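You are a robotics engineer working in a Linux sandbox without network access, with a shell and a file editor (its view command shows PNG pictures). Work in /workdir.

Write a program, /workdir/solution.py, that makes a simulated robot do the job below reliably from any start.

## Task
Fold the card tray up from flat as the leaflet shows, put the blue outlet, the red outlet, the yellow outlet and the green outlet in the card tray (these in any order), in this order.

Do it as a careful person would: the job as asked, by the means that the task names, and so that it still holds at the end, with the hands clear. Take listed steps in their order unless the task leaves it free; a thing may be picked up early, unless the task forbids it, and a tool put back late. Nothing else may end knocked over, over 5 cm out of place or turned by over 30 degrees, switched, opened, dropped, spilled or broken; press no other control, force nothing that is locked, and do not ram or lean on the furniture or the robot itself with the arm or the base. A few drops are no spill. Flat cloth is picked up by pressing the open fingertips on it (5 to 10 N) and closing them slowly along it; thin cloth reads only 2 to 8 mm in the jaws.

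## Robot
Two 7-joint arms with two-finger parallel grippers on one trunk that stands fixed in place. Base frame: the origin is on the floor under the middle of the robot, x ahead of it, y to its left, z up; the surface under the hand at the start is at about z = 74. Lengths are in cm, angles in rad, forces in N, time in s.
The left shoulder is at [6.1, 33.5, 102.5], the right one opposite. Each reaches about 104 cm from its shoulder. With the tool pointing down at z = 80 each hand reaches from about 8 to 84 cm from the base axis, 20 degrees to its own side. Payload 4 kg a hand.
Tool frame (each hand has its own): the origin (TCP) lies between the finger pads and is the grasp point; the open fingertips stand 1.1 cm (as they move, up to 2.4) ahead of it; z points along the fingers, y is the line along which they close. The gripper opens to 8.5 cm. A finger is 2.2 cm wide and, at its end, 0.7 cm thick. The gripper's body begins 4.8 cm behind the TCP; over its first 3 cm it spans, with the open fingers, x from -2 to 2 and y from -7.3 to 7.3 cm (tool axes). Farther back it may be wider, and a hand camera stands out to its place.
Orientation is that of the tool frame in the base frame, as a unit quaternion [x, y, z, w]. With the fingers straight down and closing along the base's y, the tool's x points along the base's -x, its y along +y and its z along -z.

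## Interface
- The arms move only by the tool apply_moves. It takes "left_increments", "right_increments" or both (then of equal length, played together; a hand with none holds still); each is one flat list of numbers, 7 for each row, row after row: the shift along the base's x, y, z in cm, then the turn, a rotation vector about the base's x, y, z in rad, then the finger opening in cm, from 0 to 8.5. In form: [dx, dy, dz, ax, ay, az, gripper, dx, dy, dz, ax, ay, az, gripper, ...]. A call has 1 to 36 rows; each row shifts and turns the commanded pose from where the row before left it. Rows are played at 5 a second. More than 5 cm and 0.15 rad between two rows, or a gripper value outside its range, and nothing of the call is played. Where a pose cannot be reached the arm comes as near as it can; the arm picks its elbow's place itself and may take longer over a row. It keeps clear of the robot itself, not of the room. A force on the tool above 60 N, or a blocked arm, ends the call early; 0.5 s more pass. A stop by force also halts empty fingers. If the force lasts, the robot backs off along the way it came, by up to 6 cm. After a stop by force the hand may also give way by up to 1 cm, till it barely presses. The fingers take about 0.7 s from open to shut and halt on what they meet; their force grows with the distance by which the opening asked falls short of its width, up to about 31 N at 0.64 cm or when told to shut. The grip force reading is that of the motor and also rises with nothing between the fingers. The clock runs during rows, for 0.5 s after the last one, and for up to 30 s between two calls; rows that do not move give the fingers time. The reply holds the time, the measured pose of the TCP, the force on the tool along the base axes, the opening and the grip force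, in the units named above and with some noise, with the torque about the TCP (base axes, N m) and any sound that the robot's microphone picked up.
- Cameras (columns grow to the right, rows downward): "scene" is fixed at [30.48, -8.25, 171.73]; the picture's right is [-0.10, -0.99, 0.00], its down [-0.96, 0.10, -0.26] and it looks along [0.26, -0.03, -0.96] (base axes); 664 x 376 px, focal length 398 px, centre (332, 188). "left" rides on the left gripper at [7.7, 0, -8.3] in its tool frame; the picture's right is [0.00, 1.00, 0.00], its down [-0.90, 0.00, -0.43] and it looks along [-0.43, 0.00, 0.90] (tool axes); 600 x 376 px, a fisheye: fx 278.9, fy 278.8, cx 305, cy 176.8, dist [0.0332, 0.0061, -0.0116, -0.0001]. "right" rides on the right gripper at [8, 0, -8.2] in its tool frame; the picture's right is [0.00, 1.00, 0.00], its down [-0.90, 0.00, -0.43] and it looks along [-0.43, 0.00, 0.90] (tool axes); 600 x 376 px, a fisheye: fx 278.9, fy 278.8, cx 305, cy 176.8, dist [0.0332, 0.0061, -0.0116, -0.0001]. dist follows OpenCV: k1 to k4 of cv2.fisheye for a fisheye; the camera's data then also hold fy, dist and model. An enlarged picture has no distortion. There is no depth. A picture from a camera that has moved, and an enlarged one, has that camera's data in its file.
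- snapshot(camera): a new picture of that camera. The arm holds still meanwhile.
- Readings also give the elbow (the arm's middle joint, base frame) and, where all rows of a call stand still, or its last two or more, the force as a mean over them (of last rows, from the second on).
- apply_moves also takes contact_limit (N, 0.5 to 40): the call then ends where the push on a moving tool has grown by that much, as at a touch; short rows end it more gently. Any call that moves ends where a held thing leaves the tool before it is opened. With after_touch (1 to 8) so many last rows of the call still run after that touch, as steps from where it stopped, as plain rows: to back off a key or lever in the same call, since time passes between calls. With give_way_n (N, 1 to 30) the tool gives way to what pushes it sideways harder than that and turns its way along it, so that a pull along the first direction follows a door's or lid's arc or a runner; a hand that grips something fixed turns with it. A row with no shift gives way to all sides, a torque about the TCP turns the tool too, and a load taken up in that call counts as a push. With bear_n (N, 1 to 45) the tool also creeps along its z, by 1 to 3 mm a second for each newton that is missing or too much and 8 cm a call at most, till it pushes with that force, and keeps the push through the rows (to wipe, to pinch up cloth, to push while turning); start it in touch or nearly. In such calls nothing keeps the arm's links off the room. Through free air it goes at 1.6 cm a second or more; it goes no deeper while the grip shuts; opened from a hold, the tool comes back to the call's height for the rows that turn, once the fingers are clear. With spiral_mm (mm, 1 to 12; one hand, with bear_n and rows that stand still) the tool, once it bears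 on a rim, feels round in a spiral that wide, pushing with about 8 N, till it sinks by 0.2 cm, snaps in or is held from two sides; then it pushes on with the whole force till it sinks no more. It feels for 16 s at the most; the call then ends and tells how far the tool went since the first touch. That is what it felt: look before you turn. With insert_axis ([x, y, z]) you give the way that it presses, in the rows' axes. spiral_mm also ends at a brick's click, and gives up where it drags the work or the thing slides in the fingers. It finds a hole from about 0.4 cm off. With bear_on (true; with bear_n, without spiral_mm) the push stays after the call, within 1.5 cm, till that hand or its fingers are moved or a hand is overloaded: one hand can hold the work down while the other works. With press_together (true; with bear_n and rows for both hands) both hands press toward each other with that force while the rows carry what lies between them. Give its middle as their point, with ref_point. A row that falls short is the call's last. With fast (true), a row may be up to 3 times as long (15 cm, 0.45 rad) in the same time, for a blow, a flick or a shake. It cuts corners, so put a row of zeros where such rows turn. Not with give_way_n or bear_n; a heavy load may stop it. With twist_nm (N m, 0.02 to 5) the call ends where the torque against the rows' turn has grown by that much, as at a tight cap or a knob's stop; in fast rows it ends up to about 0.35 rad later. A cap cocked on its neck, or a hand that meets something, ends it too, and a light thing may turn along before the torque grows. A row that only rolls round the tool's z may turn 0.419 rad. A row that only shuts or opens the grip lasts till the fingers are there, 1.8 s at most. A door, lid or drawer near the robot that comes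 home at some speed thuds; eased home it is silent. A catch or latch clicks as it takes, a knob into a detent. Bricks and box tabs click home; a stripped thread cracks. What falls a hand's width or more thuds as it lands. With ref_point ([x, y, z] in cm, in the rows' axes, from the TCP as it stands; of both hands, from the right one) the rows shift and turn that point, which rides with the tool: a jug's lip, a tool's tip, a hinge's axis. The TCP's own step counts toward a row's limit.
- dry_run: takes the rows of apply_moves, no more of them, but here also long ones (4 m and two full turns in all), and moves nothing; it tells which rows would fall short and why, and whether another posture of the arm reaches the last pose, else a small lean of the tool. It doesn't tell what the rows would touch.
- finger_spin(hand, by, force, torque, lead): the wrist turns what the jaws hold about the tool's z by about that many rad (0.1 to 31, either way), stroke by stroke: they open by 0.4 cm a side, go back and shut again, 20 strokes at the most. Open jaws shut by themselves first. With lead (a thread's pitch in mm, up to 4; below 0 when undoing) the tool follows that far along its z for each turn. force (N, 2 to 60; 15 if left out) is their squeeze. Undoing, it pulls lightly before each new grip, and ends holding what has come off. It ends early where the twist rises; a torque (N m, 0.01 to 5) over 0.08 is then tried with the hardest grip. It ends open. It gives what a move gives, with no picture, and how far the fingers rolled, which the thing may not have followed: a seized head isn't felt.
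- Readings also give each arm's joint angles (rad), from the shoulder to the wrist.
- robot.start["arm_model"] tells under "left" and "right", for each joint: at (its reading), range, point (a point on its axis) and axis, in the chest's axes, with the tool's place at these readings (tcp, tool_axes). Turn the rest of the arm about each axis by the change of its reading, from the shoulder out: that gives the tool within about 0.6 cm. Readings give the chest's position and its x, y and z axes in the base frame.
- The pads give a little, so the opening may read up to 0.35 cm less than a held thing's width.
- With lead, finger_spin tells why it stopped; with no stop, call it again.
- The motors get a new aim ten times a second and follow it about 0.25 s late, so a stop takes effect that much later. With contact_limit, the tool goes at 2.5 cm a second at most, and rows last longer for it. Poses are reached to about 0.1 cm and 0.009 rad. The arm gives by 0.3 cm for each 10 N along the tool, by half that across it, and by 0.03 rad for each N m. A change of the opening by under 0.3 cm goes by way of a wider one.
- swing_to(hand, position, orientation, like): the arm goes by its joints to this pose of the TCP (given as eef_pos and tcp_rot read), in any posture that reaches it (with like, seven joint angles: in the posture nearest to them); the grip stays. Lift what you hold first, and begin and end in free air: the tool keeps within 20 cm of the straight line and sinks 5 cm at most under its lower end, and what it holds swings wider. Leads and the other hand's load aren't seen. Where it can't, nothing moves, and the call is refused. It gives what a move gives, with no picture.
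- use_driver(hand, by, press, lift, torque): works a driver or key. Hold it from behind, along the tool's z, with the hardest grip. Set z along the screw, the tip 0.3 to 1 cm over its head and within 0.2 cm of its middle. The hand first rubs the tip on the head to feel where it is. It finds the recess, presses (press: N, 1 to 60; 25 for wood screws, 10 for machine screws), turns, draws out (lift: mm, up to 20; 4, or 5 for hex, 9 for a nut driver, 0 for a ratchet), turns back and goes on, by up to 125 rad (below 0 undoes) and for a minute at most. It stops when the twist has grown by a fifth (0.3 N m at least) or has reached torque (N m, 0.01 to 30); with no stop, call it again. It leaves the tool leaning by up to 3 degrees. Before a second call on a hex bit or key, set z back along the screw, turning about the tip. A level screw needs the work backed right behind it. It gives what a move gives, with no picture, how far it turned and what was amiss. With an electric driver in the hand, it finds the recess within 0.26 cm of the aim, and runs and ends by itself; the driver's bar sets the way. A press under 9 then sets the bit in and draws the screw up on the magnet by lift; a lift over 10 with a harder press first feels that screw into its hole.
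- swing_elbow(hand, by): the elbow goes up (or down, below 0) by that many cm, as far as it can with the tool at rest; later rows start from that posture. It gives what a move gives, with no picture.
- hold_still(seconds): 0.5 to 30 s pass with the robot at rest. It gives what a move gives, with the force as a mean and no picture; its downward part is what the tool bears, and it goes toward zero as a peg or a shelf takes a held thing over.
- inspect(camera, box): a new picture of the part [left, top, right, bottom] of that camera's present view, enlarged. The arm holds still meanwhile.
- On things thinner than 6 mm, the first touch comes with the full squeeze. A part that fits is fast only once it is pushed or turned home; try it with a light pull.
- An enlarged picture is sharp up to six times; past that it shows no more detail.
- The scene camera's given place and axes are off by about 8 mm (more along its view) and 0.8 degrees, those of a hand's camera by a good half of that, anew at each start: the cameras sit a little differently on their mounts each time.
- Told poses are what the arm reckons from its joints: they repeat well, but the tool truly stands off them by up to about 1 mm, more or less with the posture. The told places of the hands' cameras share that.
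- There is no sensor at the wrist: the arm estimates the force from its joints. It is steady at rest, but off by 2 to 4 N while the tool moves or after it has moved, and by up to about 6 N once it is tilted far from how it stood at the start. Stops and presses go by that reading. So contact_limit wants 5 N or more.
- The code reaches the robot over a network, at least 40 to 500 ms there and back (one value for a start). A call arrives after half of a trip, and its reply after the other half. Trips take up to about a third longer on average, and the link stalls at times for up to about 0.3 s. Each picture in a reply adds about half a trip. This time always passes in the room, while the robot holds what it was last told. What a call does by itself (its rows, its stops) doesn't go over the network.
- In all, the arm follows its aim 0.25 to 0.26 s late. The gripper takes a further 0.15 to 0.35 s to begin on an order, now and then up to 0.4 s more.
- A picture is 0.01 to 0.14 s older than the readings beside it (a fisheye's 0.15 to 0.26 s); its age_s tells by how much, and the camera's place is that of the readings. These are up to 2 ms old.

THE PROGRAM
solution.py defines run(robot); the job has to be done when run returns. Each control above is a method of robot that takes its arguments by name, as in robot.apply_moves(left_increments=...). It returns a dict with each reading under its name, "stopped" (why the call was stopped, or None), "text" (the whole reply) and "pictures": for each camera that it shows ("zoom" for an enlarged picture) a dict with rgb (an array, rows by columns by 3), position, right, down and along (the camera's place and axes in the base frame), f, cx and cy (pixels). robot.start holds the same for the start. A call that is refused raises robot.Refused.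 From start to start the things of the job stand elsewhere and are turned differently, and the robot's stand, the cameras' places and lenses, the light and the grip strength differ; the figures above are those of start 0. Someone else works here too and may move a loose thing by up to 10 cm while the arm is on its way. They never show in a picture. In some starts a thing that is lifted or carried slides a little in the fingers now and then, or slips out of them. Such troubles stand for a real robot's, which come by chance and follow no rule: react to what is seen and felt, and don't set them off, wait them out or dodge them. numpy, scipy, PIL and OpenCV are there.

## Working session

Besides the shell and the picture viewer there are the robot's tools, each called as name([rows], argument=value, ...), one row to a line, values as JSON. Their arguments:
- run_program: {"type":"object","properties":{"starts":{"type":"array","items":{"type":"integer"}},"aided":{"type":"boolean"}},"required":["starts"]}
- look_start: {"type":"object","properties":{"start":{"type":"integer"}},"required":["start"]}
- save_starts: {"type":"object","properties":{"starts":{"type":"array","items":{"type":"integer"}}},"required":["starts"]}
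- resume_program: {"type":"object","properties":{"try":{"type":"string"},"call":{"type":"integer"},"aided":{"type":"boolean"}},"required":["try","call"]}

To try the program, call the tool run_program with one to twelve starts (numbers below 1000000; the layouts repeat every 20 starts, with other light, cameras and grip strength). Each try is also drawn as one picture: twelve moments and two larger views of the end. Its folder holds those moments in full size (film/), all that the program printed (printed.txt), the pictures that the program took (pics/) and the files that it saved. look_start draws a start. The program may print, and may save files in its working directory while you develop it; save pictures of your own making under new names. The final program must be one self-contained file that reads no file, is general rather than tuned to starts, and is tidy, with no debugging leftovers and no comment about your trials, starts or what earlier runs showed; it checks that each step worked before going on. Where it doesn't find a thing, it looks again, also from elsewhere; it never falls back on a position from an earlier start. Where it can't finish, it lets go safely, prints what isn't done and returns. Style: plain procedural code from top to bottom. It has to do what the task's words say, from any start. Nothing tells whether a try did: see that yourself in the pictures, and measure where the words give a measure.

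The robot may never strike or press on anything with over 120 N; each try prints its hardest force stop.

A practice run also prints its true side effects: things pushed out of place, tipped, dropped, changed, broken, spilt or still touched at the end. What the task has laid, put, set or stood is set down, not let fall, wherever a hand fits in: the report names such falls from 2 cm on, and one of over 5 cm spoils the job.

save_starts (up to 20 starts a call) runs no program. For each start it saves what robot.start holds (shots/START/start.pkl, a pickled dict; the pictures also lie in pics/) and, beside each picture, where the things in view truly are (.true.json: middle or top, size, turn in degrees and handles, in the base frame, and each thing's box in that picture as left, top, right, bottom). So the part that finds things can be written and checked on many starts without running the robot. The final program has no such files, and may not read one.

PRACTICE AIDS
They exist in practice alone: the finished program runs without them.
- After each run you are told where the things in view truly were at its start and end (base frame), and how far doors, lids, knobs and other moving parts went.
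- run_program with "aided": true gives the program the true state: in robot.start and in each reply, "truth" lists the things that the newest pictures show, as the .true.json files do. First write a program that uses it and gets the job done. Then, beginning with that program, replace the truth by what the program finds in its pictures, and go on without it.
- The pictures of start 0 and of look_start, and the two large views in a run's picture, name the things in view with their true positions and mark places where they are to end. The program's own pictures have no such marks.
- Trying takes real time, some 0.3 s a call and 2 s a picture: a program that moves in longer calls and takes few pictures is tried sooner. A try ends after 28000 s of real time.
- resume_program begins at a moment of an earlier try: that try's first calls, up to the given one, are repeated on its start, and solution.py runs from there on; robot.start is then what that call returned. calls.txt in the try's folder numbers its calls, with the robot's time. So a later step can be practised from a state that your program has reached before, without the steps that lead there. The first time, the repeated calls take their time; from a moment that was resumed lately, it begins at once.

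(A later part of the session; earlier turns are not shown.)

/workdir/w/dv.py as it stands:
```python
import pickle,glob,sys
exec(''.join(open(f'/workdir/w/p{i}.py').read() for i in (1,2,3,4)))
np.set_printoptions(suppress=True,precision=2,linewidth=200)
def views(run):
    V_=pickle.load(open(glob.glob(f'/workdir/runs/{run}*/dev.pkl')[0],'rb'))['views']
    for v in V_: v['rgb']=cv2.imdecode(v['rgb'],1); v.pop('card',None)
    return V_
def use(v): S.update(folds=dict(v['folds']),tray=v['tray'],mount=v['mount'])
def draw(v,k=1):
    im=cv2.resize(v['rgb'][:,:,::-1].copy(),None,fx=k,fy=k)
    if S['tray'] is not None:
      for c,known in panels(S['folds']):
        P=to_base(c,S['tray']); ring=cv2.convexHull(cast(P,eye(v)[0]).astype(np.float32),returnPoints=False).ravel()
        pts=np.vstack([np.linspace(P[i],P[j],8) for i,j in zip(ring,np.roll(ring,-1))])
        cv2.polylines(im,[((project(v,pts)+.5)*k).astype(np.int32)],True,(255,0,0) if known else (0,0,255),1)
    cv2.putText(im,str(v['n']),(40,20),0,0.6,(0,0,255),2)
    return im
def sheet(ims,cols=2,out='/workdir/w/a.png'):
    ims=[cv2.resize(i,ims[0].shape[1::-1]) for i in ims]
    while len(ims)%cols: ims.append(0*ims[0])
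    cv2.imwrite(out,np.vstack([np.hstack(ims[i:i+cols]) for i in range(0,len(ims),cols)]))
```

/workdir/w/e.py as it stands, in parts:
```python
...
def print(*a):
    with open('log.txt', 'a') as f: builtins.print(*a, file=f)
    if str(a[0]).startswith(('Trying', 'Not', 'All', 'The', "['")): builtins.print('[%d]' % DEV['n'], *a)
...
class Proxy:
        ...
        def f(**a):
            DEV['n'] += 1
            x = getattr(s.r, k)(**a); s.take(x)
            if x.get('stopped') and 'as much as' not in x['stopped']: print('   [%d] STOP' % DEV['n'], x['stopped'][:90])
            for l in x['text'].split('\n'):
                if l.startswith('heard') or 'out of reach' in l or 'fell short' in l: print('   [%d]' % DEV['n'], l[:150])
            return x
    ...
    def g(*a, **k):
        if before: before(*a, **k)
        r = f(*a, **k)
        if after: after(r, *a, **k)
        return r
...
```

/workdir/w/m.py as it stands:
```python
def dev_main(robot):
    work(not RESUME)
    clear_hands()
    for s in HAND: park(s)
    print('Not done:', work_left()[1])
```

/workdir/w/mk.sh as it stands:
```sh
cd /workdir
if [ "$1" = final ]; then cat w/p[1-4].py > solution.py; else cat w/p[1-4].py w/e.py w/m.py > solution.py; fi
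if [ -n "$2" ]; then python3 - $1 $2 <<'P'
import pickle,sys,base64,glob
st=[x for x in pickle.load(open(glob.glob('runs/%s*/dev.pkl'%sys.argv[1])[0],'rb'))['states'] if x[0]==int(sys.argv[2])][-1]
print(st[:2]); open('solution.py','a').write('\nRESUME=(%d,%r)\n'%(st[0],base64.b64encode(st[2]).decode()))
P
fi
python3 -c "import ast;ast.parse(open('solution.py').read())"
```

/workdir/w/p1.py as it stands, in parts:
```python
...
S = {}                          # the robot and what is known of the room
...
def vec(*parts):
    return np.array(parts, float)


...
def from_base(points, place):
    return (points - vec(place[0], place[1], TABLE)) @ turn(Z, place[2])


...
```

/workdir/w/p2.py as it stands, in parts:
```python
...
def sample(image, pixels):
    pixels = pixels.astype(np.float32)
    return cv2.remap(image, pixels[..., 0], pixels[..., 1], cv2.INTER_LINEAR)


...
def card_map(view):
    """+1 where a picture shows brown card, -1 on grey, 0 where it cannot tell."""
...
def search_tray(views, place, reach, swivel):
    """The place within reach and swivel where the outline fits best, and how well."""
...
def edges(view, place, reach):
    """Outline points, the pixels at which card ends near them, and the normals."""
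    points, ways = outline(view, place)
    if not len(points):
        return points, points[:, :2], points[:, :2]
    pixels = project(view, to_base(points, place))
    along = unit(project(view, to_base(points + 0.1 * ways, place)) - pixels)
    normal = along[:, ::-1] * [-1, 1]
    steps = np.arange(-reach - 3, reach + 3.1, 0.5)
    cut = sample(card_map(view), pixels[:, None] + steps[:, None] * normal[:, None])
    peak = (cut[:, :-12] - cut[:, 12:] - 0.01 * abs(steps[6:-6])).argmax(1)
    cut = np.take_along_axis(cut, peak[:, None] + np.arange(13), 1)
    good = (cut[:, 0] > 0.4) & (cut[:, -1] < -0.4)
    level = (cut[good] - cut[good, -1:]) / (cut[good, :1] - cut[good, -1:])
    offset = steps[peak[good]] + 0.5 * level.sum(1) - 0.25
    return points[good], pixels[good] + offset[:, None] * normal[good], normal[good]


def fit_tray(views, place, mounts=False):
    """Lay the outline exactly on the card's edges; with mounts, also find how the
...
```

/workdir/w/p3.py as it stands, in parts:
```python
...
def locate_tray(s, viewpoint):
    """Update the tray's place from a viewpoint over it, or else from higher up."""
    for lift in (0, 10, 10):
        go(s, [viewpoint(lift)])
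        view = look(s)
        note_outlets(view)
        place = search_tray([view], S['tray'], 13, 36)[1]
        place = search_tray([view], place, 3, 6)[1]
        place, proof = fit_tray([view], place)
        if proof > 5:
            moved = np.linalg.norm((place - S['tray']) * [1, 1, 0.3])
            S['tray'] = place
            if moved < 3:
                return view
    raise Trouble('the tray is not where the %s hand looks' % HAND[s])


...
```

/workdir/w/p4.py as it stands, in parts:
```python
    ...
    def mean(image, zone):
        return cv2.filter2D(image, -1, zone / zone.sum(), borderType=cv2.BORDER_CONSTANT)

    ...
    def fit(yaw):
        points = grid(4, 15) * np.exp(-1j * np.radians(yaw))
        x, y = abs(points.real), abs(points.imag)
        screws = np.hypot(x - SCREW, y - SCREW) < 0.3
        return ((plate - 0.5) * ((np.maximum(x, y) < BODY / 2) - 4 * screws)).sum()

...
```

run_program(starts=[41,47,48], aided=true)

```text
start 41: the program ran to its end; ended at 1062 s after 420 calls; force stops 0; side effects: none; picture: runs/038_start41/film.png
truly, at the start (base frame, cm): card tray middle [41.4, 14.0, 74.1], turned -77.0 degrees; blue outlet middle [63.6, 16.2, 76.9], turned -17.0 degrees; card tray inside top [41.7, 14.1, 74.3], turned -77.0 degrees; red outlet middle [67.3, 3.5, 76.9], turned -79.0 degrees; yellow outlet middle [72.2, 17.3, 76.9], turned -1.0 degrees; green outlet middle [60.6, -14.7, 76.9], turned -63.0 degrees; card tray right inner wall middle [46.4, -7.1, 74.1], turned to 0.0 degrees (shut 90.0, open 0.0); card tray left back ear middle [47.9, 29.4, 74.1], turned to 0.0 degrees (shut 90.0, open 0.0); card tray right wall top middle [45.5, -3.5, 74.1], turned to 0.0 degrees (shut 90.0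, open 0.0); card tray right outer wall middle [44.7, 0.1, 74.1], turned to 0.0 degrees (shut 90.0, open 0.0); card tray left wall top middle [37.2, 31.5, 74.1], turned to 0.0 degrees (shut 90.0, open 0.0); card tray left outer wall middle [38.1, 27.8, 74.1], turned to 0.0 degrees (shut 90.0, open 0.0); card tray left inner wall middle [36.3, 35.0, 74.1], turned to 0.0 degrees (shut 90.0, open 0.0); card tray right front ear middle [34.8, -1.5, 74.1], turned to 0.0 degrees (shut 90.0, open 0.0); card tray back wall middle [51.1, 16.3, 74.1], turned to 0.0 degrees (shut 90.0, open 0.0); card tray right back ear middle [54.1, 3.1, 74.1], turned to 0.0 degrees (shut 90.0, open 0.0)
truly, at the end (base frame, cm): card tray middle [46.5, 17.4, 74.1], turned -89.0 degrees; blue outlet middle [43.5, 12.7, 77.2], turned 1.0 degrees; card tray inside top [46.9, 17.4, 74.3], turned -89.0 degrees; red outlet middle [49.7, 21.3, 77.2], turned 1.0 degrees; yellow outlet middle [49.6, 12.5, 77.2], turned 1.0 degrees; green outlet middle [43.3, 21.2, 77.2], turned 0.0 degrees; lamp barrel middle [55.4, -48.5, 75.6], turned -90.0 degrees; frosted lens middle [55.4, -57.5, 75.2], turned -90.0 degrees; card tray left wall top middle [46.4, 27.9, 81.0], turned to 87.7 degrees (shut 90.0, open 0.0); card tray left front ear middle [42.5, 27.9, 77.6], turned to 89.6 degrees (shut 90.0, open 0.0); card tray left outer wall middle [46.4, 28.3, 77.6], turned to 89.6 degrees (shut 90.0, open 0.0); card tray left inner wall middle [46.4, 27.6, 77.6], turned to 91.7 degrees (shut 90.0, open 0.0); glare ring middle [55.4, -66.5, 74.9], turned -90.0 degrees; card tray left back ear middle [50.2, 28.0, 77.6], turned to 89.6 degrees (shut 90.0, open 0.0); heat sink middle [67.4, -55.5, 75.2], turned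 -90.0 degrees; diode board middle [65.4, -66.0, 74.9], turned -90.0 degrees
truly, parts that move: card tray right inner wall turns from 90 (shut) to 0 (open) degrees: 0 at the start, 0 to 109.4 on the way, 93.8 at the end; card tray left back ear turns from 90 (shut) to 0 (open) degrees: 0 at the start, -40.7 to 143.7 on the way, 89.6 at the end; card tray right wall top turns from 90 (shut) to 0 (open) degrees: 0 at the start, 0 to 97.3 on the way, 85.5 at the end; card tray right outer wall turns from 90 (shut) to 0 (open) degrees: 0 at the start, 0 to 90.4 on the way, 89.6 at the end; card tray left wall top turns from 90 (shut) to 0 (open) degrees: 0 at the start, 0 to 98.7 on the way, 87.7 at the end; card tray left outer wall turns from 90 (shut) to 0 (open) degrees: 0 at the start, 0 to 90.3 on the way, 89.6 at the end; card tray left inner wall turns from 90 (shut) to 0 (open) degrees: 0 at the start, 0 to 109.3 on the way, 91.7 at the end; card tray right front ear turns from 90 (shut) to 0 (open) degrees: 0 at the start, -27.9 to 146 on the way, 89.6 at the end
[420] Not done: []

start 47: the program ran to its end; ended at 1039 s after 466 calls; force stops 0; side effects: none; picture: runs/038_start47/film.png
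truly, at the start (base frame, cm): card tray middle [58.7, 8.0, 74.1], turned -93.0 degrees; blue outlet middle [75.1, 2.7, 76.9], turned 87.0 degrees; card tray inside top [59.1, 8.0, 74.3], turned -93.0 degrees; red outlet middle [79.5, 11.8, 76.9], turned 38.0 degrees; yellow outlet middle [77.6, -9.3, 76.9], turned 68.0 degrees; green outlet middle [68.8, -16.4, 76.9], turned 85.0 degrees; card tray left front ear middle [49.4, 22.0, 74.1], turned to 0.0 degrees (shut 90.0, open 0.0); card tray left outer wall middle [59.4, 22.2, 74.1], turned to 0.0 degrees (shut 90.0, open 0.0); card tray front wall middle [48.6, 8.5, 74.1], turned to 0.0 degrees (shut 90.0, open 0.0); card tray left wall top middle [59.5, 26.0, 74.1], turned to 0.0 degrees (shut 90.0, open 0.0); card tray left inner wall middle [59.7, 29.6, 74.1], turned to 0.0 degrees (shut 90.0, open 0.0); card tray left back ear middle [69.2, 21.0, 74.1], turned to 0.0 degrees (shut 90.0, open 0.0); card tray right inner wall middle [57.6, -13.6, 74.2], turned to 0.0 degrees (shut 90.0, open 0.0); card tray right wall top middle [57.8, -10.0, 74.2], turned to 0.0 degrees (shut 90.0, open 0.0); card tray back wall middle [68.7, 7.5, 74.1], turned to -0.0 degrees (shut 90.0, open 0.0); card tray right front ear middle [48.1, -5.0, 74.1], turned to 0.0 degrees (shut 90.0, open 0.0)
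truly, at the end (base frame, cm): card tray middle [54.6, 13.5, 74.1], turned -90.0 degrees; blue outlet middle [51.7, 16.9, 77.2], turned 0.0 degrees; card tray inside top [55.0, 13.5, 74.3], turned -90.0 degrees; red outlet middle [57.7, 8.7, 77.2], turned 0.0 degrees; yellow outlet middle [57.9, 17.3, 77.2], turned 0.0 degrees; green outlet middle [51.6, 8.7, 77.2], turned 0.0 degrees; lamp barrel middle [65.4, -48.5, 75.6], turned -90.0 degrees; card tray left wall top middle [54.6, 24.0, 81.0], turned to 86.6 degrees (shut 90.0, open 0.0); frosted lens middle [65.4, -57.5, 75.2], turned -90.0 degrees; card tray left front ear middle [50.7, 24.0, 77.6], turned to 89.6 degrees (shut 90.0, open 0.0); card tray left outer wall middle [54.6, 24.4, 77.6], turned to 89.6 degrees (shut 90.0, open 0.0); card tray left inner wall middle [54.6, 23.7, 77.6], turned to 92.8 degrees (shut 90.0, open 0.0); glare ring middle [65.4, -66.5, 74.9], turned -90.0 degrees; card tray left back ear middle [58.5, 24.0, 77.6], turned to 89.6 degrees (shut 90.0, open 0.0)
truly, parts that move: card tray left front ear turns from 90 (shut) to 0 (open) degrees: 0 at the start, -27.9 to 146.8 on the way, 89.6 at the end; card tray left outer wall turns from 90 (shut) to 0 (open) degrees: 0 at the start, 0 to 90.3 on the way, 89.6 at the end; card tray front wall turns from 90 (shut) to 0 (open) degrees: 0 at the start, 0 to 146.9 on the way, 85.9 at the end; card tray left wall top turns from 90 (shut) to 0 (open) degrees: 0 at the start, 0 to 98.5 on the way, 86.6 at the end; card tray left inner wall turns from 90 (shut) to 0 (open) degrees: 0 at the start, 0 to 109.7 on the way, 92.8 at the end; card tray left back ear turns from 90 (shut) to 0 (open) degrees: 0 at the start, -25.9 to 145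 on the way, 89.6 at the end; card tray right inner wall turns from 90 (shut) to 0 (open) degrees: 0 at the start, 0 to 109.3 on the way, 94 at the end; card tray right wall top turns from 90 (shut) to 0 (open) degrees: 0 at the start, 0 to 97.6 on the way, 85.4 at the end
[398] Trying again, since the blue outlet is not where the hand looks
[466] Not done: []

start 48: the program ran to its end; ended at 553 s after 246 calls; force stops 0; side effects: none; picture: runs/038_start48/film.png
truly, at the start (base frame, cm): card tray middle [39.1, 3.3, 74.1], turned 122.0 degrees; blue outlet middle [50.5, 37.6, 76.9], turned -147.0 degrees; card tray inside top [38.8, 3.1, 74.3], turned 122.0 degrees; red outlet middle [58.2, 23.6, 76.9], turned -83.0 degrees; yellow outlet middle [60.8, 1.1, 76.9], turned 87.0 degrees; green outlet middle [74.1, -7.4, 76.9], turned -58.0 degrees; card tray left outer wall middle [46.6, -8.8, 74.1], turned to 0.0 degrees (shut 90.0, open 0.0); card tray left wall top middle [48.5, -12.0, 74.1], turned to 0.0 degrees (shut 90.0, open 0.0); card tray left back ear middle [37.7, -13.4, 74.1], turned to 0.0 degrees (shut 90.0, open 0.0); card tray left inner wall middle [50.5, -15.1, 74.1], turned to 0.0 degrees (shut 90.0, open 0.0); card tray right front ear middle [40.5, 20.0, 74.1], turned to 0.0 degrees (shut 90.0, open 0.0); card tray left front ear middle [54.6, -3.0, 74.1], turned to 0.0 degrees (shut 90.0, open 0.0); card tray back wall middle [30.5, -2.0, 74.1], turned to 0.0 degrees (shut 90.0, open 0.0); card tray leaflet middle [81.2, 20.2, 87.3], turned -90.0 degrees; card tray front wall middle [47.7, 8.6, 74.1], turned to 0.0 degrees (shut 90.0, open 0.0); card tray right wall top middle [29.7, 18.6, 74.1], turned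 to 0.0 degrees (shut 90.0, open 0.0)
truly, at the end (base frame, cm): card tray middle [39.4, 4.9, 74.1], turned 106.0 degrees; blue outlet middle [50.5, 37.6, 76.9], turned -147.0 degrees; card tray inside top [39.0, 4.7, 74.3], turned 106.0 degrees; red outlet middle [58.2, 23.6, 76.9], turned -83.0 degrees; yellow outlet middle [60.9, 1.2, 76.9], turned 88.0 degrees; green outlet middle [74.1, -7.4, 76.9], turned -58.0 degrees; frosted lens middle [50.4, -52.5, 75.2], turned -90.0 degrees; lamp barrel middle [50.4, -43.5, 75.6], turned -90.0 degrees; glare ring middle [50.4, -61.5, 74.9], turned -90.0 degrees; heat sink middle [62.4, -50.5, 75.2], turned -90.0 degrees; diode board middle [60.4, -61.0, 74.9], turned -90.0 degrees; card tray right inner wall middle [33.5, 25.7, 74.2], turned to -0.0 degrees (shut 90.0, open 0.0); downlight bezel middle [55.4, -75.0, 77.3], turned -90.0 degrees; card tray right front ear middle [43.1, 19.8, 77.4], turned to -15.0 degrees (shut 90.0, open 0.0); card tray right wall top middle [34.5, 22.2, 74.2], turned to -0.0 degrees (shut 90.0, open 0.0); card tray right outer wall middle [35.5, 18.6, 74.2], turned to 0.0 degrees (shut 90.0, open 0.0)
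truly, parts that move: card tray left outer wall turns from 90 (shut) to 0 (open) degrees: 0 at the start, 0 to 0 on the way, 0 at the end; card tray left wall top turns from 90 (shut) to 0 (open) degrees: 0 at the start, 0 to 0 on the way, -0 at the end; card tray left back ear turns from 90 (shut) to 0 (open) degrees: 0 at the start, -27.9 to 0 on the way, -13 at the end; card tray left inner wall turns from 90 (shut) to 0 (open) degrees: 0 at the start, 0 to 0 on the way, -0 at the end; card tray right front ear turns from 90 (shut) to 0 (open) degrees: 0 at the start, -32.1 to 0 on the way, -15 at the end; card tray left front ear turns from 90 (shut) to 0 (open) degrees: 0 at the start, -32.1 to 0.1 on the way, -15 at the end; card tray back wall turns from 90 (shut) to 0 (open) degrees: 0 at the start, 0 to 147.2 on the way, 87.1 at the end; card tray front wall turns from 90 (shut) to 0 (open) degrees: 0 at the start, 0 to 148.1 on the way, 87.6 at the end
[104] Trying again, since the tray is not where the right hand looks
[158] Trying again, since the tray is not where the right hand looks
[179] Trying again, since the tray is not where the right hand looks
[200] Trying again, since the tray is not where the right hand looks
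[221] Trying again, since the tray is not where the right hand looks
[242] Trying again, since the tray is not where the right hand looks
[246] Not done: ['fold the ears', 'fold the ears', 'fold the end', 'fold the end', 'put in the blue outlet', 'put in the red outlet', 'put in the yellow outlet', 'put in the green outlet']
```

```bash
cd /workdir; cut -c1-170 runs/038_start48/log.txt | head -30; grep -n -B6 -A6 "Trying" runs/038_start47/log.txt | cut -c1-150; cat > w/t8.py <<'P'
exec(open('/workdir/w/dv.py').read())
V_=views(sys.argv[1]); ims=[]; S['outlets']={}
for v in V_:
  if any(int(a)==v['n'] for a in sys.argv[2:]):
    use(v); ims.append(draw(v,1.2)); t=v['truth'].get('card tray',{}); print(v['n'],v['tray'], t.get('centre'), t.get('yaw'), fit_tray([v],v['tray']), search_tray([v],v['tray'],13,36))
print([v['n'] for v in V_])
if ims: sheet(ims)
P
python3 w/t8.py 038_start48
```

```text
  cal [-0.06 -0.55 -0.24  0.05  0.03  0.3 ] [ 0.36  0.11 -0.51  0.15  0.09 -0.12] err[0.04, 0.1, -0.43] 
== [48] t=94 fold_wall(-1, -1, 0.6)
  see-1 [39.1, 3.4, -58.5] err[0.02, 0.06, -0.5] 
  see-1 [39.1, 3.4, -58.5] err[0.05, 0.1, -0.45] 
   pinned [2.5  3.01 0.29] [-0.1, 1.3, -1.2, 1.6, 1.0, 1.0, -0.8]
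  see-1 [39.4, 3.7, -59.1] err[0.01, 0.04, -0.14] BW=87 LBE=-13 RBE=-13
   angle ('wall', -1) 84
  see+1 [39.5, 3.7, -59.3] err[0.05, 0.1, -0.26] BW=87 LBE=-13 RBE=-13
   pinch 0.28
Trying again, since the tray is not where the right hand looks
== [116] t=267 fold_wall(-1, 1, 0.75)
  see-1 [39.4, 4.7, -74.8] err[0.03, 0.12, 0.18] LBE=-13 RBE=-13
  see-1 [39.4, 4.7, -74.8] err[0.01, 0.02, 0.17] BW=87 LBE=-13 RBE=-13
   pinned [ 2.53 -2.97  0.28] [-0.1, 1.1, -1.2, 1.9, 1.2, 0.7, -1.4]
  see-1 [39.4, 4.9, -74.4] err[0.03, 0.04, -0.37] BW=87 FW=88 LBE=-13 LFE=-15 RBE=-13 RFE=-15
   angle ('wall', 1) 86
== [149] t=353 fold_ears(1,)
Trying again, since the tray is not where the right hand looks
== [170] t=397 fold_ears(1,)
Trying again, since the tray is not where the right hand looks
== [191] t=440 fold_ears(1,)
Trying again, since the tray is not where the right hand looks
== [212] t=483 fold_ears(1,)
Trying again, since the tray is not where the right hand looks
== [233] t=526 fold_ears(1,)
Trying again, since the tray is not where the right hand looks
Not done: ['fold the ears', 'fold the ears', 'fold the end', 'fold the end', 'put in the blue outlet', 'put in the red outlet', 'put in the yellow outlet', 'put in the gr
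69-  see+1 [54.6, 13.5, -89.9] err[0.03, 0.05, 0.1] BW=86 FW=86 LFE=90 LIW=93 LOW=90 LWT=87 RFE=90 RIW=94 ROW=90 RWT=85
70-   [381] lower 0.85 g5.00 [-2.3, 0.4, 0.3]
71-  see+1 [54.7, 13.4, -89.9] err[0.08, -0.11, 0.1] BW=86 FW=86 LFE=90 LIW=93 LOW=90 LWT=87 RFE=90 RIW=94 ROW=90 RWT=85
72-   in tray {'y': [-4.6, 3.3], 'r': [4.1, 3.1]}
73-== [387] t=890 stow('blue',)
74-  exam blue -1 [75.0, 2.6, 175.5] err [0.07, -0.01] -0.5 q7 2.9
75:Trying again, since the blue outlet is not where the hand looks
76-== [408] t=933 stow('green',)
77-  exam green 1 [68.3, -16.3, 175.0] err [0.14, 0.02] 0.0 q7 2.7
78-  exam green 1 [68.3, -16.5, 174.8] err [0.1, -0.12] -0.2 q7 0.8
79-   [423] lower 0.03 g6.63 [-1.2, 0.4, -2.0]
80-  see+1 [54.6, 13.6, -89.8] err[0.03, 0.1, 0.22] BW=86 FW=86 LIW=93 LOW=90 LWT=87 RBE=90 RFE=90 RIW=94 ROW=90 RWT=85
81-   [430] lower 0.88 g5.00 [0.2, -1.0, -0.7]
[6, 8, 15, 18, 21, 24, 27, 33, 36, 39, 42, 45, 51, 60, 78, 86, 98, 101, 104, 110, 112, 119, 128, 146, 152, 155, 158, 164, 166, 173, 176, 179, 185, 187, 194, 197, 200, 206, 208, 215, 218, 221, 227, 229, 236, 239, 242]
```

```bash
cd /workdir; python3 w/t8.py 038_start48 98 101 152 155 | head -4; cp w/a.png w/g.png; python3 w/t8.py 038_start47 | cut -c150-400; python3 - <<'P'
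exec(open('/workdir/w/dv.py').read())
V_=[v for v in views('038_start47') if 390<v['n']<399]
a=cv2.imread('w/g.png'); ims=[cv2.resize(v['rgb'][:,:,::-1],(a.shape[1]//2,a.shape[0]//2)) for v in V_[-2:]]
print([v['n'] for v in V_])
cv2.imwrite('w/a.png',np.vstack([a,np.hstack(ims)]))
P
```

```text
98 [ 39.41   4.74 -75.  ] [39.4, 4.6, 74.1] 105.0 (array([ 39.46,   4.75, -74.95]), np.float64(4.581461035342636)) (0.18323412537574768, array([ 39.41,   4.74, -75.  ]))
101 [ 39.41   4.74 -75.  ] [39.4, 4.6, 74.1] 105.0 (array([ 39.44,   4.68, -74.99]), np.float64(4.531776297610835)) (0.18786540627479553, array([ 39.41,   4.74, -75.  ]))
152 [ 39.43   4.94 -74.37] [39.4, 4.9, 74.1] 106.0 (array([ 39.34,   5.21, -74.54]), np.float64(0.1424908009031879)) (0.1666327714920044, array([ 39.43,   5.44, -74.37]))
155 [ 39.43   4.94 -74.37] [39.4, 4.9, 74.1] 106.0 (array([ 39.46,   5.08, -74.79]), np.float64(0.4766397990332738)) (0.1688384711742401, array([ 41.43,   4.44, -80.37]))
2, 291, 306, 329, 337, 339, 342, 344, 351, 359, 365, 367, 370, 372, 379, 387, 393, 395, 398, 406, 408, 414, 416, 419, 421, 428, 436, 442, 444, 447, 449, 456, 464]
[393, 395, 398]
```

View /workdir/w/a.png

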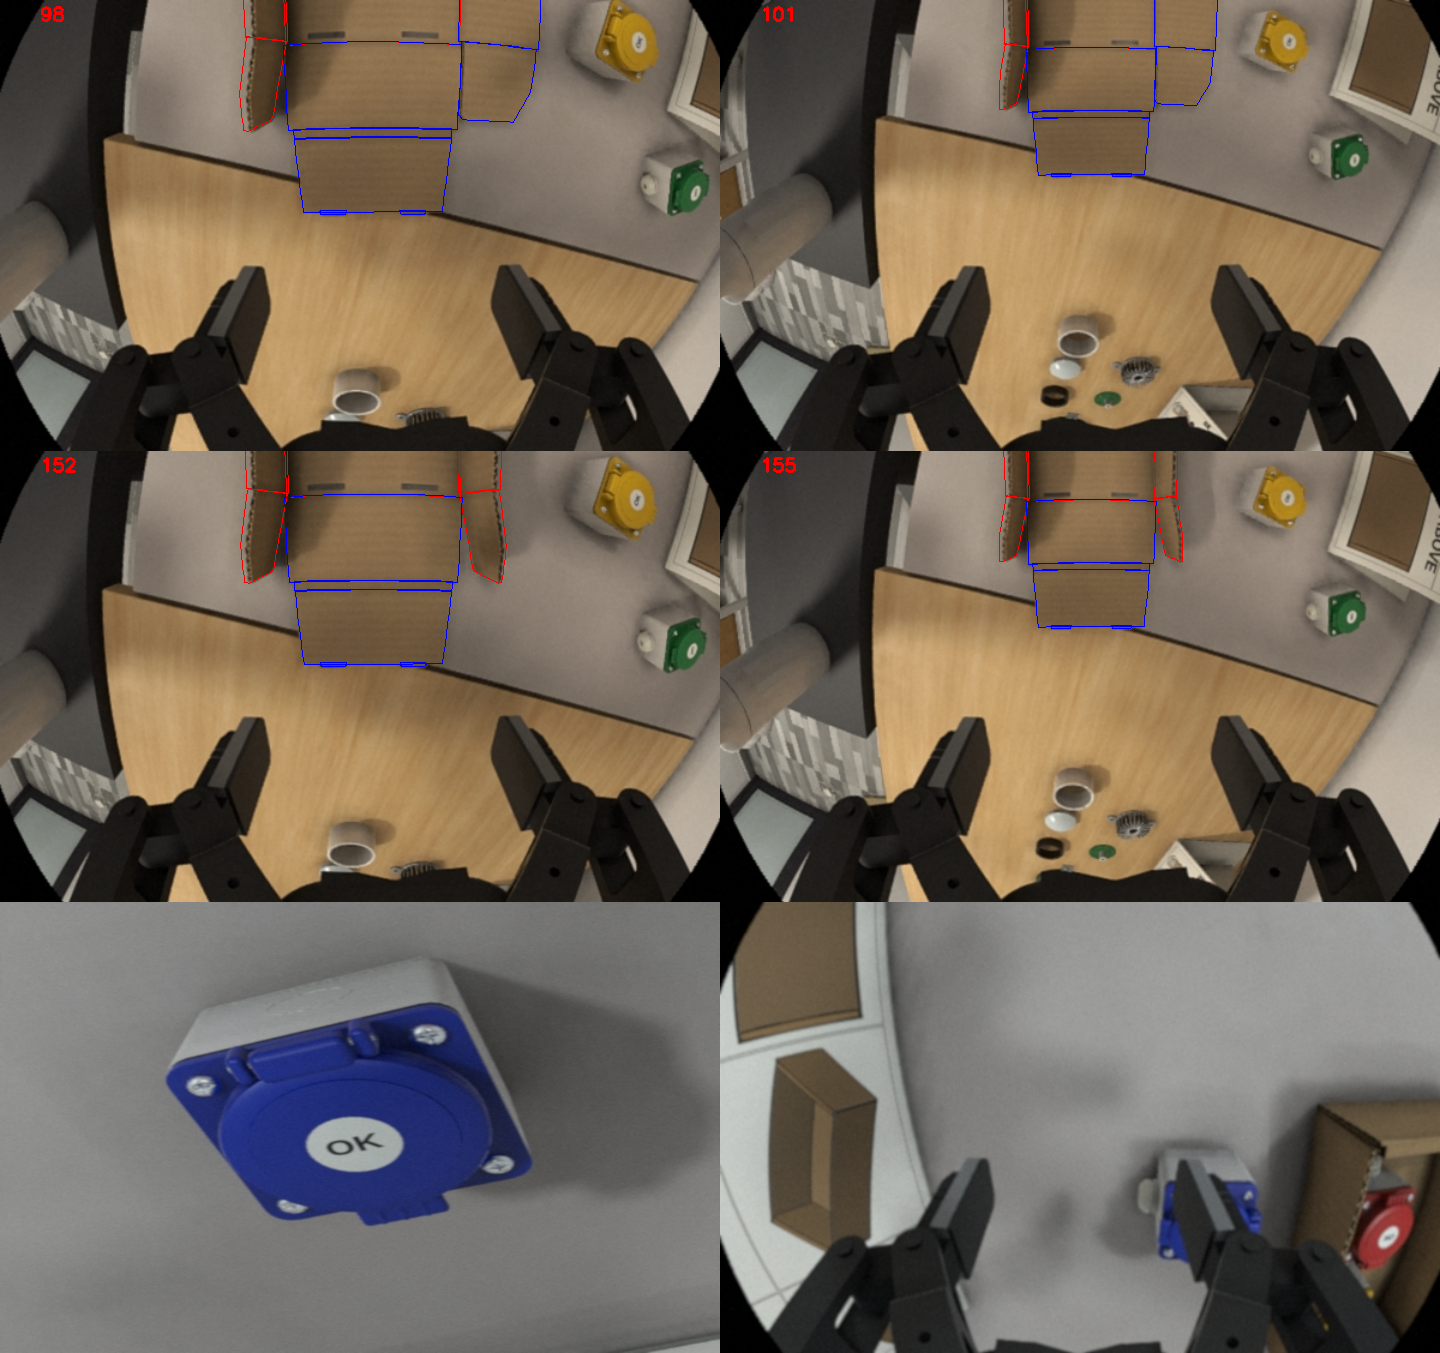

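```bash
cd /workdir; python3 - <<'P'
s=open('w/p2.py').read()
s=s.replace('''    cut = sample(card_map(view), pixels[:, None] + steps[:, None] * normal[:, None])
''','''    lines = pixels[:, None] + steps[:, None] * normal[:, None]
    cut = sample(card_map(view), lines)
    # Wood has the card's tint but is lighter.
    wood = cut.min(1) > 0.4
    cut[wood] = -6 * np.log(sample(view['rgb'], lines).mean(2) + 1)[wood]
''')
s=s.replace('''    good = (cut[:, 0] > 0.4) & (cut[:, -1] < -0.4)
''','''    good = np.where(wood, cut[:, 0] - cut[:, -1] > 0.8,
                    (cut[:, 0] > 0.4) & (cut[:, -1] < -0.4))
''')
open('w/p2.py','w').write(s)
s=open('w/p3.py').read()
s=s.replace('''        place, proof = fit_tray([view], place)
        if proof > 5:
''','''        place, proof = max(fit_tray([view], S['tray']), fit_tray([view], place),
                           key=lambda fit: fit[1])
        if proof > 5:
''')
open('w/p3.py','w').write(s)
P
cat > w/t10.py <<'P'
exec(open('/workdir/w/dv.py').read())
rng=np.random.default_rng(0)
for run in sys.argv[1:]:
  out=[];miss=[]
  for v in views(run):
    if v.get('model')!='fisheye' or v['n']<50 or 'card tray' not in v['truth']: continue
    use(v); t=v['truth']['card tray']; tr=vec(*t['centre'][:2],(t['yaw']+180)%180-180)
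    if abs(from_base(v['position'],tr)[:2]).max()>15 or v['position'][2]>112: continue
    def loc(guess):
        place = search_tray([v], guess, 13, 36)[1]; place = search_tray([v], place, 3, 6)[1]
        return max(fit_tray([v], guess), fit_tray([v], place), key=lambda f: f[1])
    p,pr=loc(v['tray']); e=p-tr
    out.append('%d:%.0f/%.1f'%(v['n'],pr,np.linalg.norm(e[:2])))
    p,pr=loc(tr+rng.uniform(-1,1,3)*[7,7,20]); e=np.linalg.norm((p-tr)[:2])
    if e>0.5: miss.append('%d:%.0f/%.1f'%(v['n'],pr,e))
  print(run,' '.join(out)); print('  displaced guess, misses:',miss)
P
python3 w/t10.py 038_start48 038_start41 038_start47
```

```text
038_start48 51:18/0.1 60:18/0.1 78:15/0.0 86:13/0.1 98:12/0.1 101:14/0.0 104:14/0.0 119:15/0.1 128:15/0.0 146:11/0.1 152:9/0.1 155:9/0.1 158:9/0.2 173:7/0.2 176:8/0.1 179:9/0.1 194:7/0.2 197:9/0.1 200:9/0.1 215:8/0.1 218:9/0.2 221:9/0.2 236:6/0.1 239:9/0.2 242:9/0.2
  displaced guess, misses: []
038_start41 51:20/0.0 60:20/0.0 78:15/0.0 84:15/0.1 93:15/0.1 111:11/0.1 117:11/0.1 126:11/0.1 145:11/0.0 153:11/0.1 165:11/0.1 168:11/0.1 177:11/0.1 196:11/0.1 202:11/0.0 211:11/0.0 224:11/0.1 239:2/2.2 258:26/0.1 263:11/0.1 272:11/0.1 287:6/0.5 308:27/0.1 330:26/0.0 338:43/0.1 342:0/0.1 356:7/0.2 364:28/0.2 368:4/0.0 373:8/0.1 382:27/0.3 390:42/0.2 410:25/0.1 418:37/0.1
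  displaced guess, misses: ['239:2/1.0', '287:4/0.9', '342:0/7.1']
038_start47 51:20/0.2 60:20/0.1 78:15/0.1 86:15/0.1 98:15/0.1 101:15/0.1 110:15/0.1 128:11/0.1 134:11/0.1 143:11/0.1 162:11/0.1 168:11/0.1 177:11/0.1 196:11/0.1 204:11/0.1 216:11/0.2 219:11/0.2 228:11/0.2 241:11/0.1 256:2/0.5 277:20/0.2 282:13/0.1 291:13/0.2 306:6/1.1 329:29/0.0 351:22/0.1 359:48/0.1 379:28/0.1 387:32/0.1 393:0/0.1 428:8/0.1 436:22/0.1 442:0/0.1 447:15/0.1 456:25/0.1 464:47/0.0
  displaced guess, misses: ['256:2/2.2', '306:6/0.9', '351:5/4.7', '393:0/2.2', '442:0/2.0']
```

```bash
cd /workdir
sh w/mk.sh
```

```text
(no output)
```

run_program(starts=[48,42,43,44], aided=true)

```text
start 48: the program ran to its end; ended at 1109 s after 460 calls; force stops 0; side effects: none; picture: runs/039_start48/film.png
truly, at the start (base frame, cm): card tray middle [39.1, 3.3, 74.1], turned 122.0 degrees; blue outlet middle [50.5, 37.6, 76.9], turned -147.0 degrees; card tray inside top [38.8, 3.1, 74.3], turned 122.0 degrees; red outlet middle [58.2, 23.6, 76.9], turned -83.0 degrees; yellow outlet middle [60.8, 1.1, 76.9], turned 87.0 degrees; green outlet middle [74.1, -7.4, 76.9], turned -58.0 degrees; card tray left outer wall middle [46.6, -8.8, 74.1], turned to 0.0 degrees (shut 90.0, open 0.0); card tray left wall top middle [48.5, -12.0, 74.1], turned to 0.0 degrees (shut 90.0, open 0.0); card tray left back ear middle [37.7, -13.4, 74.1], turned to 0.0 degrees (shut 90.0, open 0.0); card tray left inner wall middle [50.5, -15.1, 74.1], turned to 0.0 degrees (shut 90.0, open 0.0); card tray right front ear middle [40.5, 20.0, 74.1], turned to 0.0 degrees (shut 90.0, open 0.0); card tray left front ear middle [54.6, -3.0, 74.1], turned to 0.0 degrees (shut 90.0, open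 0.0); card tray back wall middle [30.5, -2.0, 74.1], turned to 0.0 degrees (shut 90.0, open 0.0); card tray leaflet middle [81.2, 20.2, 87.3], turned -90.0 degrees; card tray front wall middle [47.7, 8.6, 74.1], turned to 0.0 degrees (shut 90.0, open 0.0); card tray right wall top middle [29.7, 18.6, 74.1], turned to 0.0 degrees (shut 90.0, open 0.0)
truly, at the end (base frame, cm): card tray middle [43.0, 10.4, 74.1], turned 105.0 degrees; blue outlet middle [38.7, 14.5, 77.2], turned -165.0 degrees; card tray inside top [42.6, 10.3, 74.3], turned 105.0 degrees; red outlet middle [41.0, 6.1, 77.2], turned -165.0 degrees; yellow outlet middle [45.0, 14.7, 77.2], turned 15.0 degrees; green outlet middle [47.5, 6.5, 77.2], turned 15.0 degrees; frosted lens middle [50.4, -52.5, 75.2], turned -90.0 degrees; lamp barrel middle [50.4, -43.5, 75.6], turned -90.0 degrees; glare ring middle [50.4, -61.5, 74.9], turned -90.0 degrees; heat sink middle [62.4, -50.5, 75.2], turned -90.0 degrees; diode board middle [60.4, -61.0, 74.9], turned -90.0 degrees; card tray right wall top middle [40.3, 20.5, 81.0], turned to 88.9 degrees (shut 90.0, open 0.0); card tray right front ear middle [44.0, 21.5, 77.6], turned to 89.6 degrees (shut 90.0, open 0.0); card tray right outer wall middle [40.2, 20.9, 77.6], turned to 89.6 degrees (shut 90.0, open 0.0); downlight bezel middle [55.4, -75.0, 77.3], turned -90.0 degrees; card tray right inner wall middle [40.4, 20.2, 77.6], turned to 90.5 degrees (shut 90.0, open 0.0)
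truly, parts that move: card tray left outer wall turns from 90 (shut) to 0 (open) degrees: 0 at the start, 0 to 90.4 on the way, 89.6 at the end; card tray left wall top turns from 90 (shut) to 0 (open) degrees: 0 at the start, 0 to 98.1 on the way, 86.2 at the end; card tray left back ear turns from 90 (shut) to 0 (open) degrees: 0 at the start, -29.5 to 144.7 on the way, 89.6 at the end; card tray left inner wall turns from 90 (shut) to 0 (open) degrees: 0 at the start, 0 to 109.9 on the way, 93.2 at the end; card tray right front ear turns from 90 (shut) to 0 (open) degrees: 0 at the start, -30.9 to 144.4 on the way, 89.6 at the end; card tray left front ear turns from 90 (shut) to 0 (open) degrees: 0 at the start, -30.9 to 144.7 on the way, 89.6 at the end; card tray back wall turns from 90 (shut) to 0 (open) degrees: 0 at the start, 0 to 147.5 on the way, 86 at the end; card tray front wall turns from 90 (shut) to 0 (open) degrees: 0 at the start, 0 to 147.9 on the way, 86 at the end
[460] Not done: []

start 42: the program ran to its end; ended at 1006 s after 429 calls; force stops 0; side effects: none; picture: runs/039_start42/film.png
truly, at the start (base frame, cm): card tray middle [43.9, 1.6, 74.1], turned -98.0 degrees; blue outlet middle [64.0, 14.1, 76.9], turned -163.0 degrees; card tray inside top [44.3, 1.6, 74.3], turned -98.0 degrees; red outlet middle [62.6, 2.4, 76.9], turned -98.0 degrees; yellow outlet middle [59.3, -14.4, 76.9], turned 11.0 degrees; green outlet middle [58.9, -24.9, 76.9], turned -103.0 degrees; card tray left inner wall middle [46.7, 23.1, 74.1], turned to 0.0 degrees (shut 90.0, open 0.0); card tray left wall top middle [46.2, 19.5, 74.1], turned to 0.0 degrees (shut 90.0, open 0.0); card tray right inner wall middle [41.1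, -19.9, 74.1], turned to 0.0 degrees (shut 90.0, open 0.0); card tray left outer wall middle [45.7, 15.8, 74.1], turned to 0.0 degrees (shut 90.0, open 0.0); card tray right wall top middle [41.5, -16.2, 74.1], turned to 0.0 degrees (shut 90.0, open 0.0); card tray right back ear middle [52.0, -13.0, 74.1], turned to 0.0 degrees (shut 90.0, open 0.0); card tray left back ear middle [55.5, 13.7, 74.1], turned to 0.0 degrees (shut 90.0, open 0.0); card tray right outer wall middle [42.0, -12.5, 74.1], turned to 0.0 degrees (shut 90.0, open 0.0); card tray left front ear middle [35.8, 16.3, 74.1], turned to 0.0 degrees (shut 90.0, open 0.0); card tray right front ear middle [32.3, -10.5, 74.1], turned to 0.0 degrees (shut 90.0, open 0.0)
truly, at the end (base frame, cm): card tray middle [41.7, 8.3, 74.1], turned -100.0 degrees; blue outlet middle [44.1, 4.4, 77.2], turned 170.0 degrees; card tray inside top [42.1, 8.3, 74.3], turned -100.0 degrees; red outlet middle [45.6, 11.3, 77.2], turned -10.0 degrees; yellow outlet middle [39.4, 12.6, 77.2], turned -10.0 degrees; green outlet middle [38.1, 5.6, 77.2], turned 170.0 degrees; lamp barrel middle [50.4, -63.5, 75.6], turned -90.0 degrees; frosted lens middle [50.4, -72.5, 75.2], turned -90.0 degrees; card tray left wall top middle [43.6, 18.7, 81.0], turned to 87.9 degrees (shut 90.0, open 0.0); card tray left front ear middle [39.8, 19.4, 77.6], turned to 89.6 degrees (shut 90.0, open 0.0); heat sink middle [62.4, -70.5, 75.2], turned -90.0 degrees; card tray left outer wall middle [43.7, 19.0, 77.6], turned to 89.6 degrees (shut 90.0, open 0.0); card tray left inner wall middle [43.6, 18.3, 77.6], turned to 91.5 degrees (shut 90.0, open 0.0); glare ring middle [50.4, -81.5, 74.9], turned -90.0 degrees; card tray left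 back ear middle [47.4, 18.0, 77.6], turned to 89.6 degrees (shut 90.0, open 0.0)
truly, parts that move: card tray left inner wall turns from 90 (shut) to 0 (open) degrees: 0 at the start, -0.1 to 110.1 on the way, 91.5 at the end; card tray left wall top turns from 90 (shut) to 0 (open) degrees: 0 at the start, -0.1 to 97.5 on the way, 87.9 at the end; card tray right inner wall turns from 90 (shut) to 0 (open) degrees: 0 at the start, 0 to 108.9 on the way, 92.4 at the end; card tray left outer wall turns from 90 (shut) to 0 (open) degrees: 0 at the start, 0 to 90.4 on the way, 89.6 at the end; card tray right wall top turns from 90 (shut) to 0 (open) degrees: 0 at the start, 0 to 94.2 on the way, 87 at the end; card tray right back ear turns from 90 (shut) to 0 (open) degrees: 0 at the start, -27.9 to 143.5 on the way, 89.6 at the end; card tray left back ear turns from 90 (shut) to 0 (open) degrees: 0 at the start, -27.9 to 145.5 on the way, 89.6 at the end; card tray right outer wall turns from 90 (shut) to 0 (open) degrees: 0 at the start, 0 to 90.4 on the way, 89.6 at the end
[391] Trying again, since the green outlet is not to be seen in the tray
[429] Not done: []

start 43: the program ran to its end; ended at 935 s after 422 calls; force stops 0; side effects: none; picture: runs/039_start43/film.png
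truly, at the start (base frame, cm): card tray middle [42.7, 2.4, 74.1], turned -69.0 degrees; blue outlet middle [58.9, 28.6, 76.9], turned 17.0 degrees; card tray inside top [43.1, 2.6, 74.3], turned -69.0 degrees; red outlet middle [69.3, 17.4, 76.9], turned -165.0 degrees; yellow outlet middle [68.0, 4.7, 76.9], turned -17.0 degrees; green outlet middle [64.1, -8.8, 76.9], turned -97.0 degrees; card tray right wall top middle [49.2, -14.3, 74.1], turned to 0.0 degrees (shut 90.0, open 0.0); card tray right outer wall middle [47.9, -10.9, 74.1], turned to 0.0 degrees (shut 90.0, open 0.0); card tray right inner wall middle [50.5, -17.8, 74.1], turned to 0.0 degrees (shut 90.0, open 0.0); card tray right back ear middle [56.8, -6.6, 74.1], turned to 0.0 degrees (shut 90.0, open 0.0); card tray right front ear middle [38.3, -13.7, 74.1], turned to 0.0 degrees (shut 90.0, open 0.0); card tray back wall middle [52.1, 6.1, 74.1], turned to 0.0 degrees (shut 90.0, open 0.0); card tray left back ear middle [47.1, 18.6, 74.1], turned to 0.0 degrees (shut 90.0, open 0.0); card tray left inner wall middle [34.9, 22.6, 74.1], turned to 0.0 degrees (shut 90.0, open 0.0); card tray left wall top middle [36.2, 19.2, 74.1], turned to 0.0 degrees (shut 90.0, open 0.0); card tray front wall middle [33.3, -1.2, 74.1], turned to 0.0 degrees (shut 90.0, open 0.0)
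truly, at the end (base frame, cm): card tray middle [44.8, 8.2, 74.1], turned -80.0 degrees; blue outlet middle [41.0, 11.3, 77.2], turned 10.0 degrees; card tray inside top [45.2, 8.3, 74.3], turned -80.0 degrees; red outlet middle [48.5, 5.1, 77.2], turned -169.0 degrees; yellow outlet middle [47.1, 12.3, 77.2], turned 10.0 degrees; green outlet middle [42.4, 4.1, 77.2], turned -170.0 degrees; lamp barrel middle [55.4, -48.5, 75.6], turned -90.0 degrees; frosted lens middle [55.4, -57.5, 75.2], turned -90.0 degrees; glare ring middle [55.4, -66.5, 74.9], turned -90.0 degrees; card tray left wall top middle [42.9, 18.6, 81.0], turned to 88.1 degrees (shut 90.0, open 0.0); heat sink middle [67.4, -55.5, 75.2], turned -90.0 degrees; card tray left outer wall middle [42.9, 18.9, 77.6], turned to 89.6 degrees (shut 90.0, open 0.0); diode board middle [65.4, -66.0, 74.9], turned -90.0 degrees; card tray left back ear middle [46.7, 19.2, 77.6], turned to 89.6 degrees (shut 90.0, open 0.0); card tray left front ear middle [39.1, 17.8, 77.6], turned to 89.6 degrees (shut 90.0, open 0.0); card tray left inner wall middle [43.0, 18.2, 77.6], turned to 91.3 degrees (shut 90.0, open 0.0)
truly, parts that move: card tray right wall top turns from 90 (shut) to 0 (open) degrees: 0 at the start, 0 to 98.1 on the way, 86.2 at the end; card tray right outer wall turns from 90 (shut) to 0 (open) degrees: 0 at the start, 0 to 90.4 on the way, 89.6 at the end; card tray right inner wall turns from 90 (shut) to 0 (open) degrees: 0 at the start, 0 to 110.3 on the way, 93.2 at the end; card tray right back ear turns from 90 (shut) to 0 (open) degrees: 0 at the start, -30.4 to 145.9 on the way, 89.6 at the end; card tray right front ear turns from 90 (shut) to 0 (open) degrees: 0 at the start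, -27.9 to 144.3 on the way, 89.6 at the end; card tray back wall turns from 90 (shut) to 0 (open) degrees: 0 at the start, 0 to 147.7 on the way, 86 at the end; card tray left back ear turns from 90 (shut) to 0 (open) degrees: 0 at the start, -30.4 to 144.7 on the way, 89.6 at the end; card tray left inner wall turns from 90 (shut) to 0 (open) degrees: 0 at the start, 0 to 110.2 on the way, 91.3 at the end
[422] Not done: []

start 44: the program ran to its end; ended at 948 s after 422 calls; force stops 0; side effects: none; picture: runs/039_start44/film.png
truly, at the start (base frame, cm): card tray middle [38.5, 1.5, 74.1], turned -70.0 degrees; blue outlet middle [60.3, 24.1, 76.9], turned 143.0 degrees; card tray inside top [38.9, 1.7, 74.3], turned -70.0 degrees; red outlet middle [62.6, 8.7, 76.9], turned 91.0 degrees; yellow outlet middle [60.7, -6.5, 76.9], turned 153.0 degrees; green outlet middle [74.0, -16.3, 76.9], turned 139.0 degrees; card tray right inner wall middle [45.8, -18.9, 74.1], turned to 0.0 degrees (shut 90.0, open 0.0); card tray right wall top middle [44.6, -15.4, 74.1], turned to 0.0 degrees (shut 90.0, open 0.0); card tray right outer wall middle [43.3, -11.9, 74.1], turned to 0.0 degrees (shut 90.0, open 0.0); card tray right back ear middle [52.4, -7.8, 74.1], turned to 0.0 degrees (shut 90.0, open 0.0); card tray left back ear middle [43.3, 17.6, 74.1], turned to 0.0 degrees (shut 90.0, open 0.0); card tray right front ear middle [33.7, -14.5, 74.1], turned to 0.0 degrees (shut 90.0, open 0.0); card tray left wall top middle [32.4, 18.5, 74.1], turned to 0.0 degrees (shut 90.0, open 0.0); card tray left inner wall middle [31.2, 21.9, 74.1], turned to 0.0 degrees (shut 90.0, open 0.0); card tray left outer wall middle [33.7, 14.9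, 74.1], turned to 0.0 degrees (shut 90.0, open 0.0); card tray back wall middle [48.0, 4.9, 74.1], turned to 0.0 degrees (shut 90.0, open 0.0)
truly, at the end (base frame, cm): card tray middle [44.7, 8.2, 74.1], turned -79.0 degrees; blue outlet middle [40.7, 12.3, 77.2], turned -170.0 degrees; card tray inside top [45.1, 8.2, 74.3], turned -79.0 degrees; red outlet middle [47.0, 12.5, 77.2], turned 11.0 degrees; yellow outlet middle [42.2, 4.1, 77.2], turned -169.0 degrees; green outlet middle [48.3, 5.3, 77.2], turned -169.0 degrees; lamp barrel middle [50.4, -53.5, 75.6], turned -90.0 degrees; frosted lens middle [50.4, -62.5, 75.2], turned -90.0 degrees; glare ring middle [50.4, -71.5, 74.9], turned -90.0 degrees; heat sink middle [62.4, -60.5, 75.2], turned -90.0 degrees; card tray left wall top middle [42.7, 18.5, 81.0], turned to 87.5 degrees (shut 90.0, open 0.0); diode board middle [60.4, -71.0, 74.9], turned -90.0 degrees; card tray left outer wall middle [42.7, 18.8, 77.6], turned to 89.6 degrees (shut 90.0, open 0.0); card tray left back ear middle [46.5, 19.2, 77.6], turned to 89.6 degrees (shut 90.0, open 0.0); card tray left inner wall middle [42.8, 18.1, 77.6], turned to 91.9 degrees (shut 90.0, open 0.0); card tray left front ear middle [38.9, 17.8, 77.6], turned to 89.6 degrees (shut 90.0, open 0.0)
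truly, parts that move: card tray right inner wall turns from 90 (shut) to 0 (open) degrees: 0 at the start, 0 to 109.9 on the way, 93.2 at the end; card tray right wall top turns from 90 (shut) to 0 (open) degrees: 0 at the start, 0 to 97.3 on the way, 86.2 at the end; card tray right outer wall turns from 90 (shut) to 0 (open) degrees: 0 at the start, 0 to 90.4 on the way, 89.6 at the end; card tray right back ear turns from 90 (shut) to 0 (open) degrees: 0 at the start, -34.7 to 145.2 on the way, 89.6 at the end; card tray left back ear turns from 90 (shut) to 0 (open) degrees: 0 at the start, -34.7 to 145.5 on the way, 89.6 at the end; card tray right front ear turns from 90 (shut) to 0 (open) degrees: 0 at the start, -27.9 to 145 on the way, 89.6 at the end; card tray left wall top turns from 90 (shut) to 0 (open) degrees: 0 at the start, 0 to 97.4 on the way, 87.5 at the end; card tray left inner wall turns from 90 (shut) to 0 (open) degrees: 0 at the start, -0.1 to 108.9 on the way, 91.9 at the end
[422] Not done: []
```

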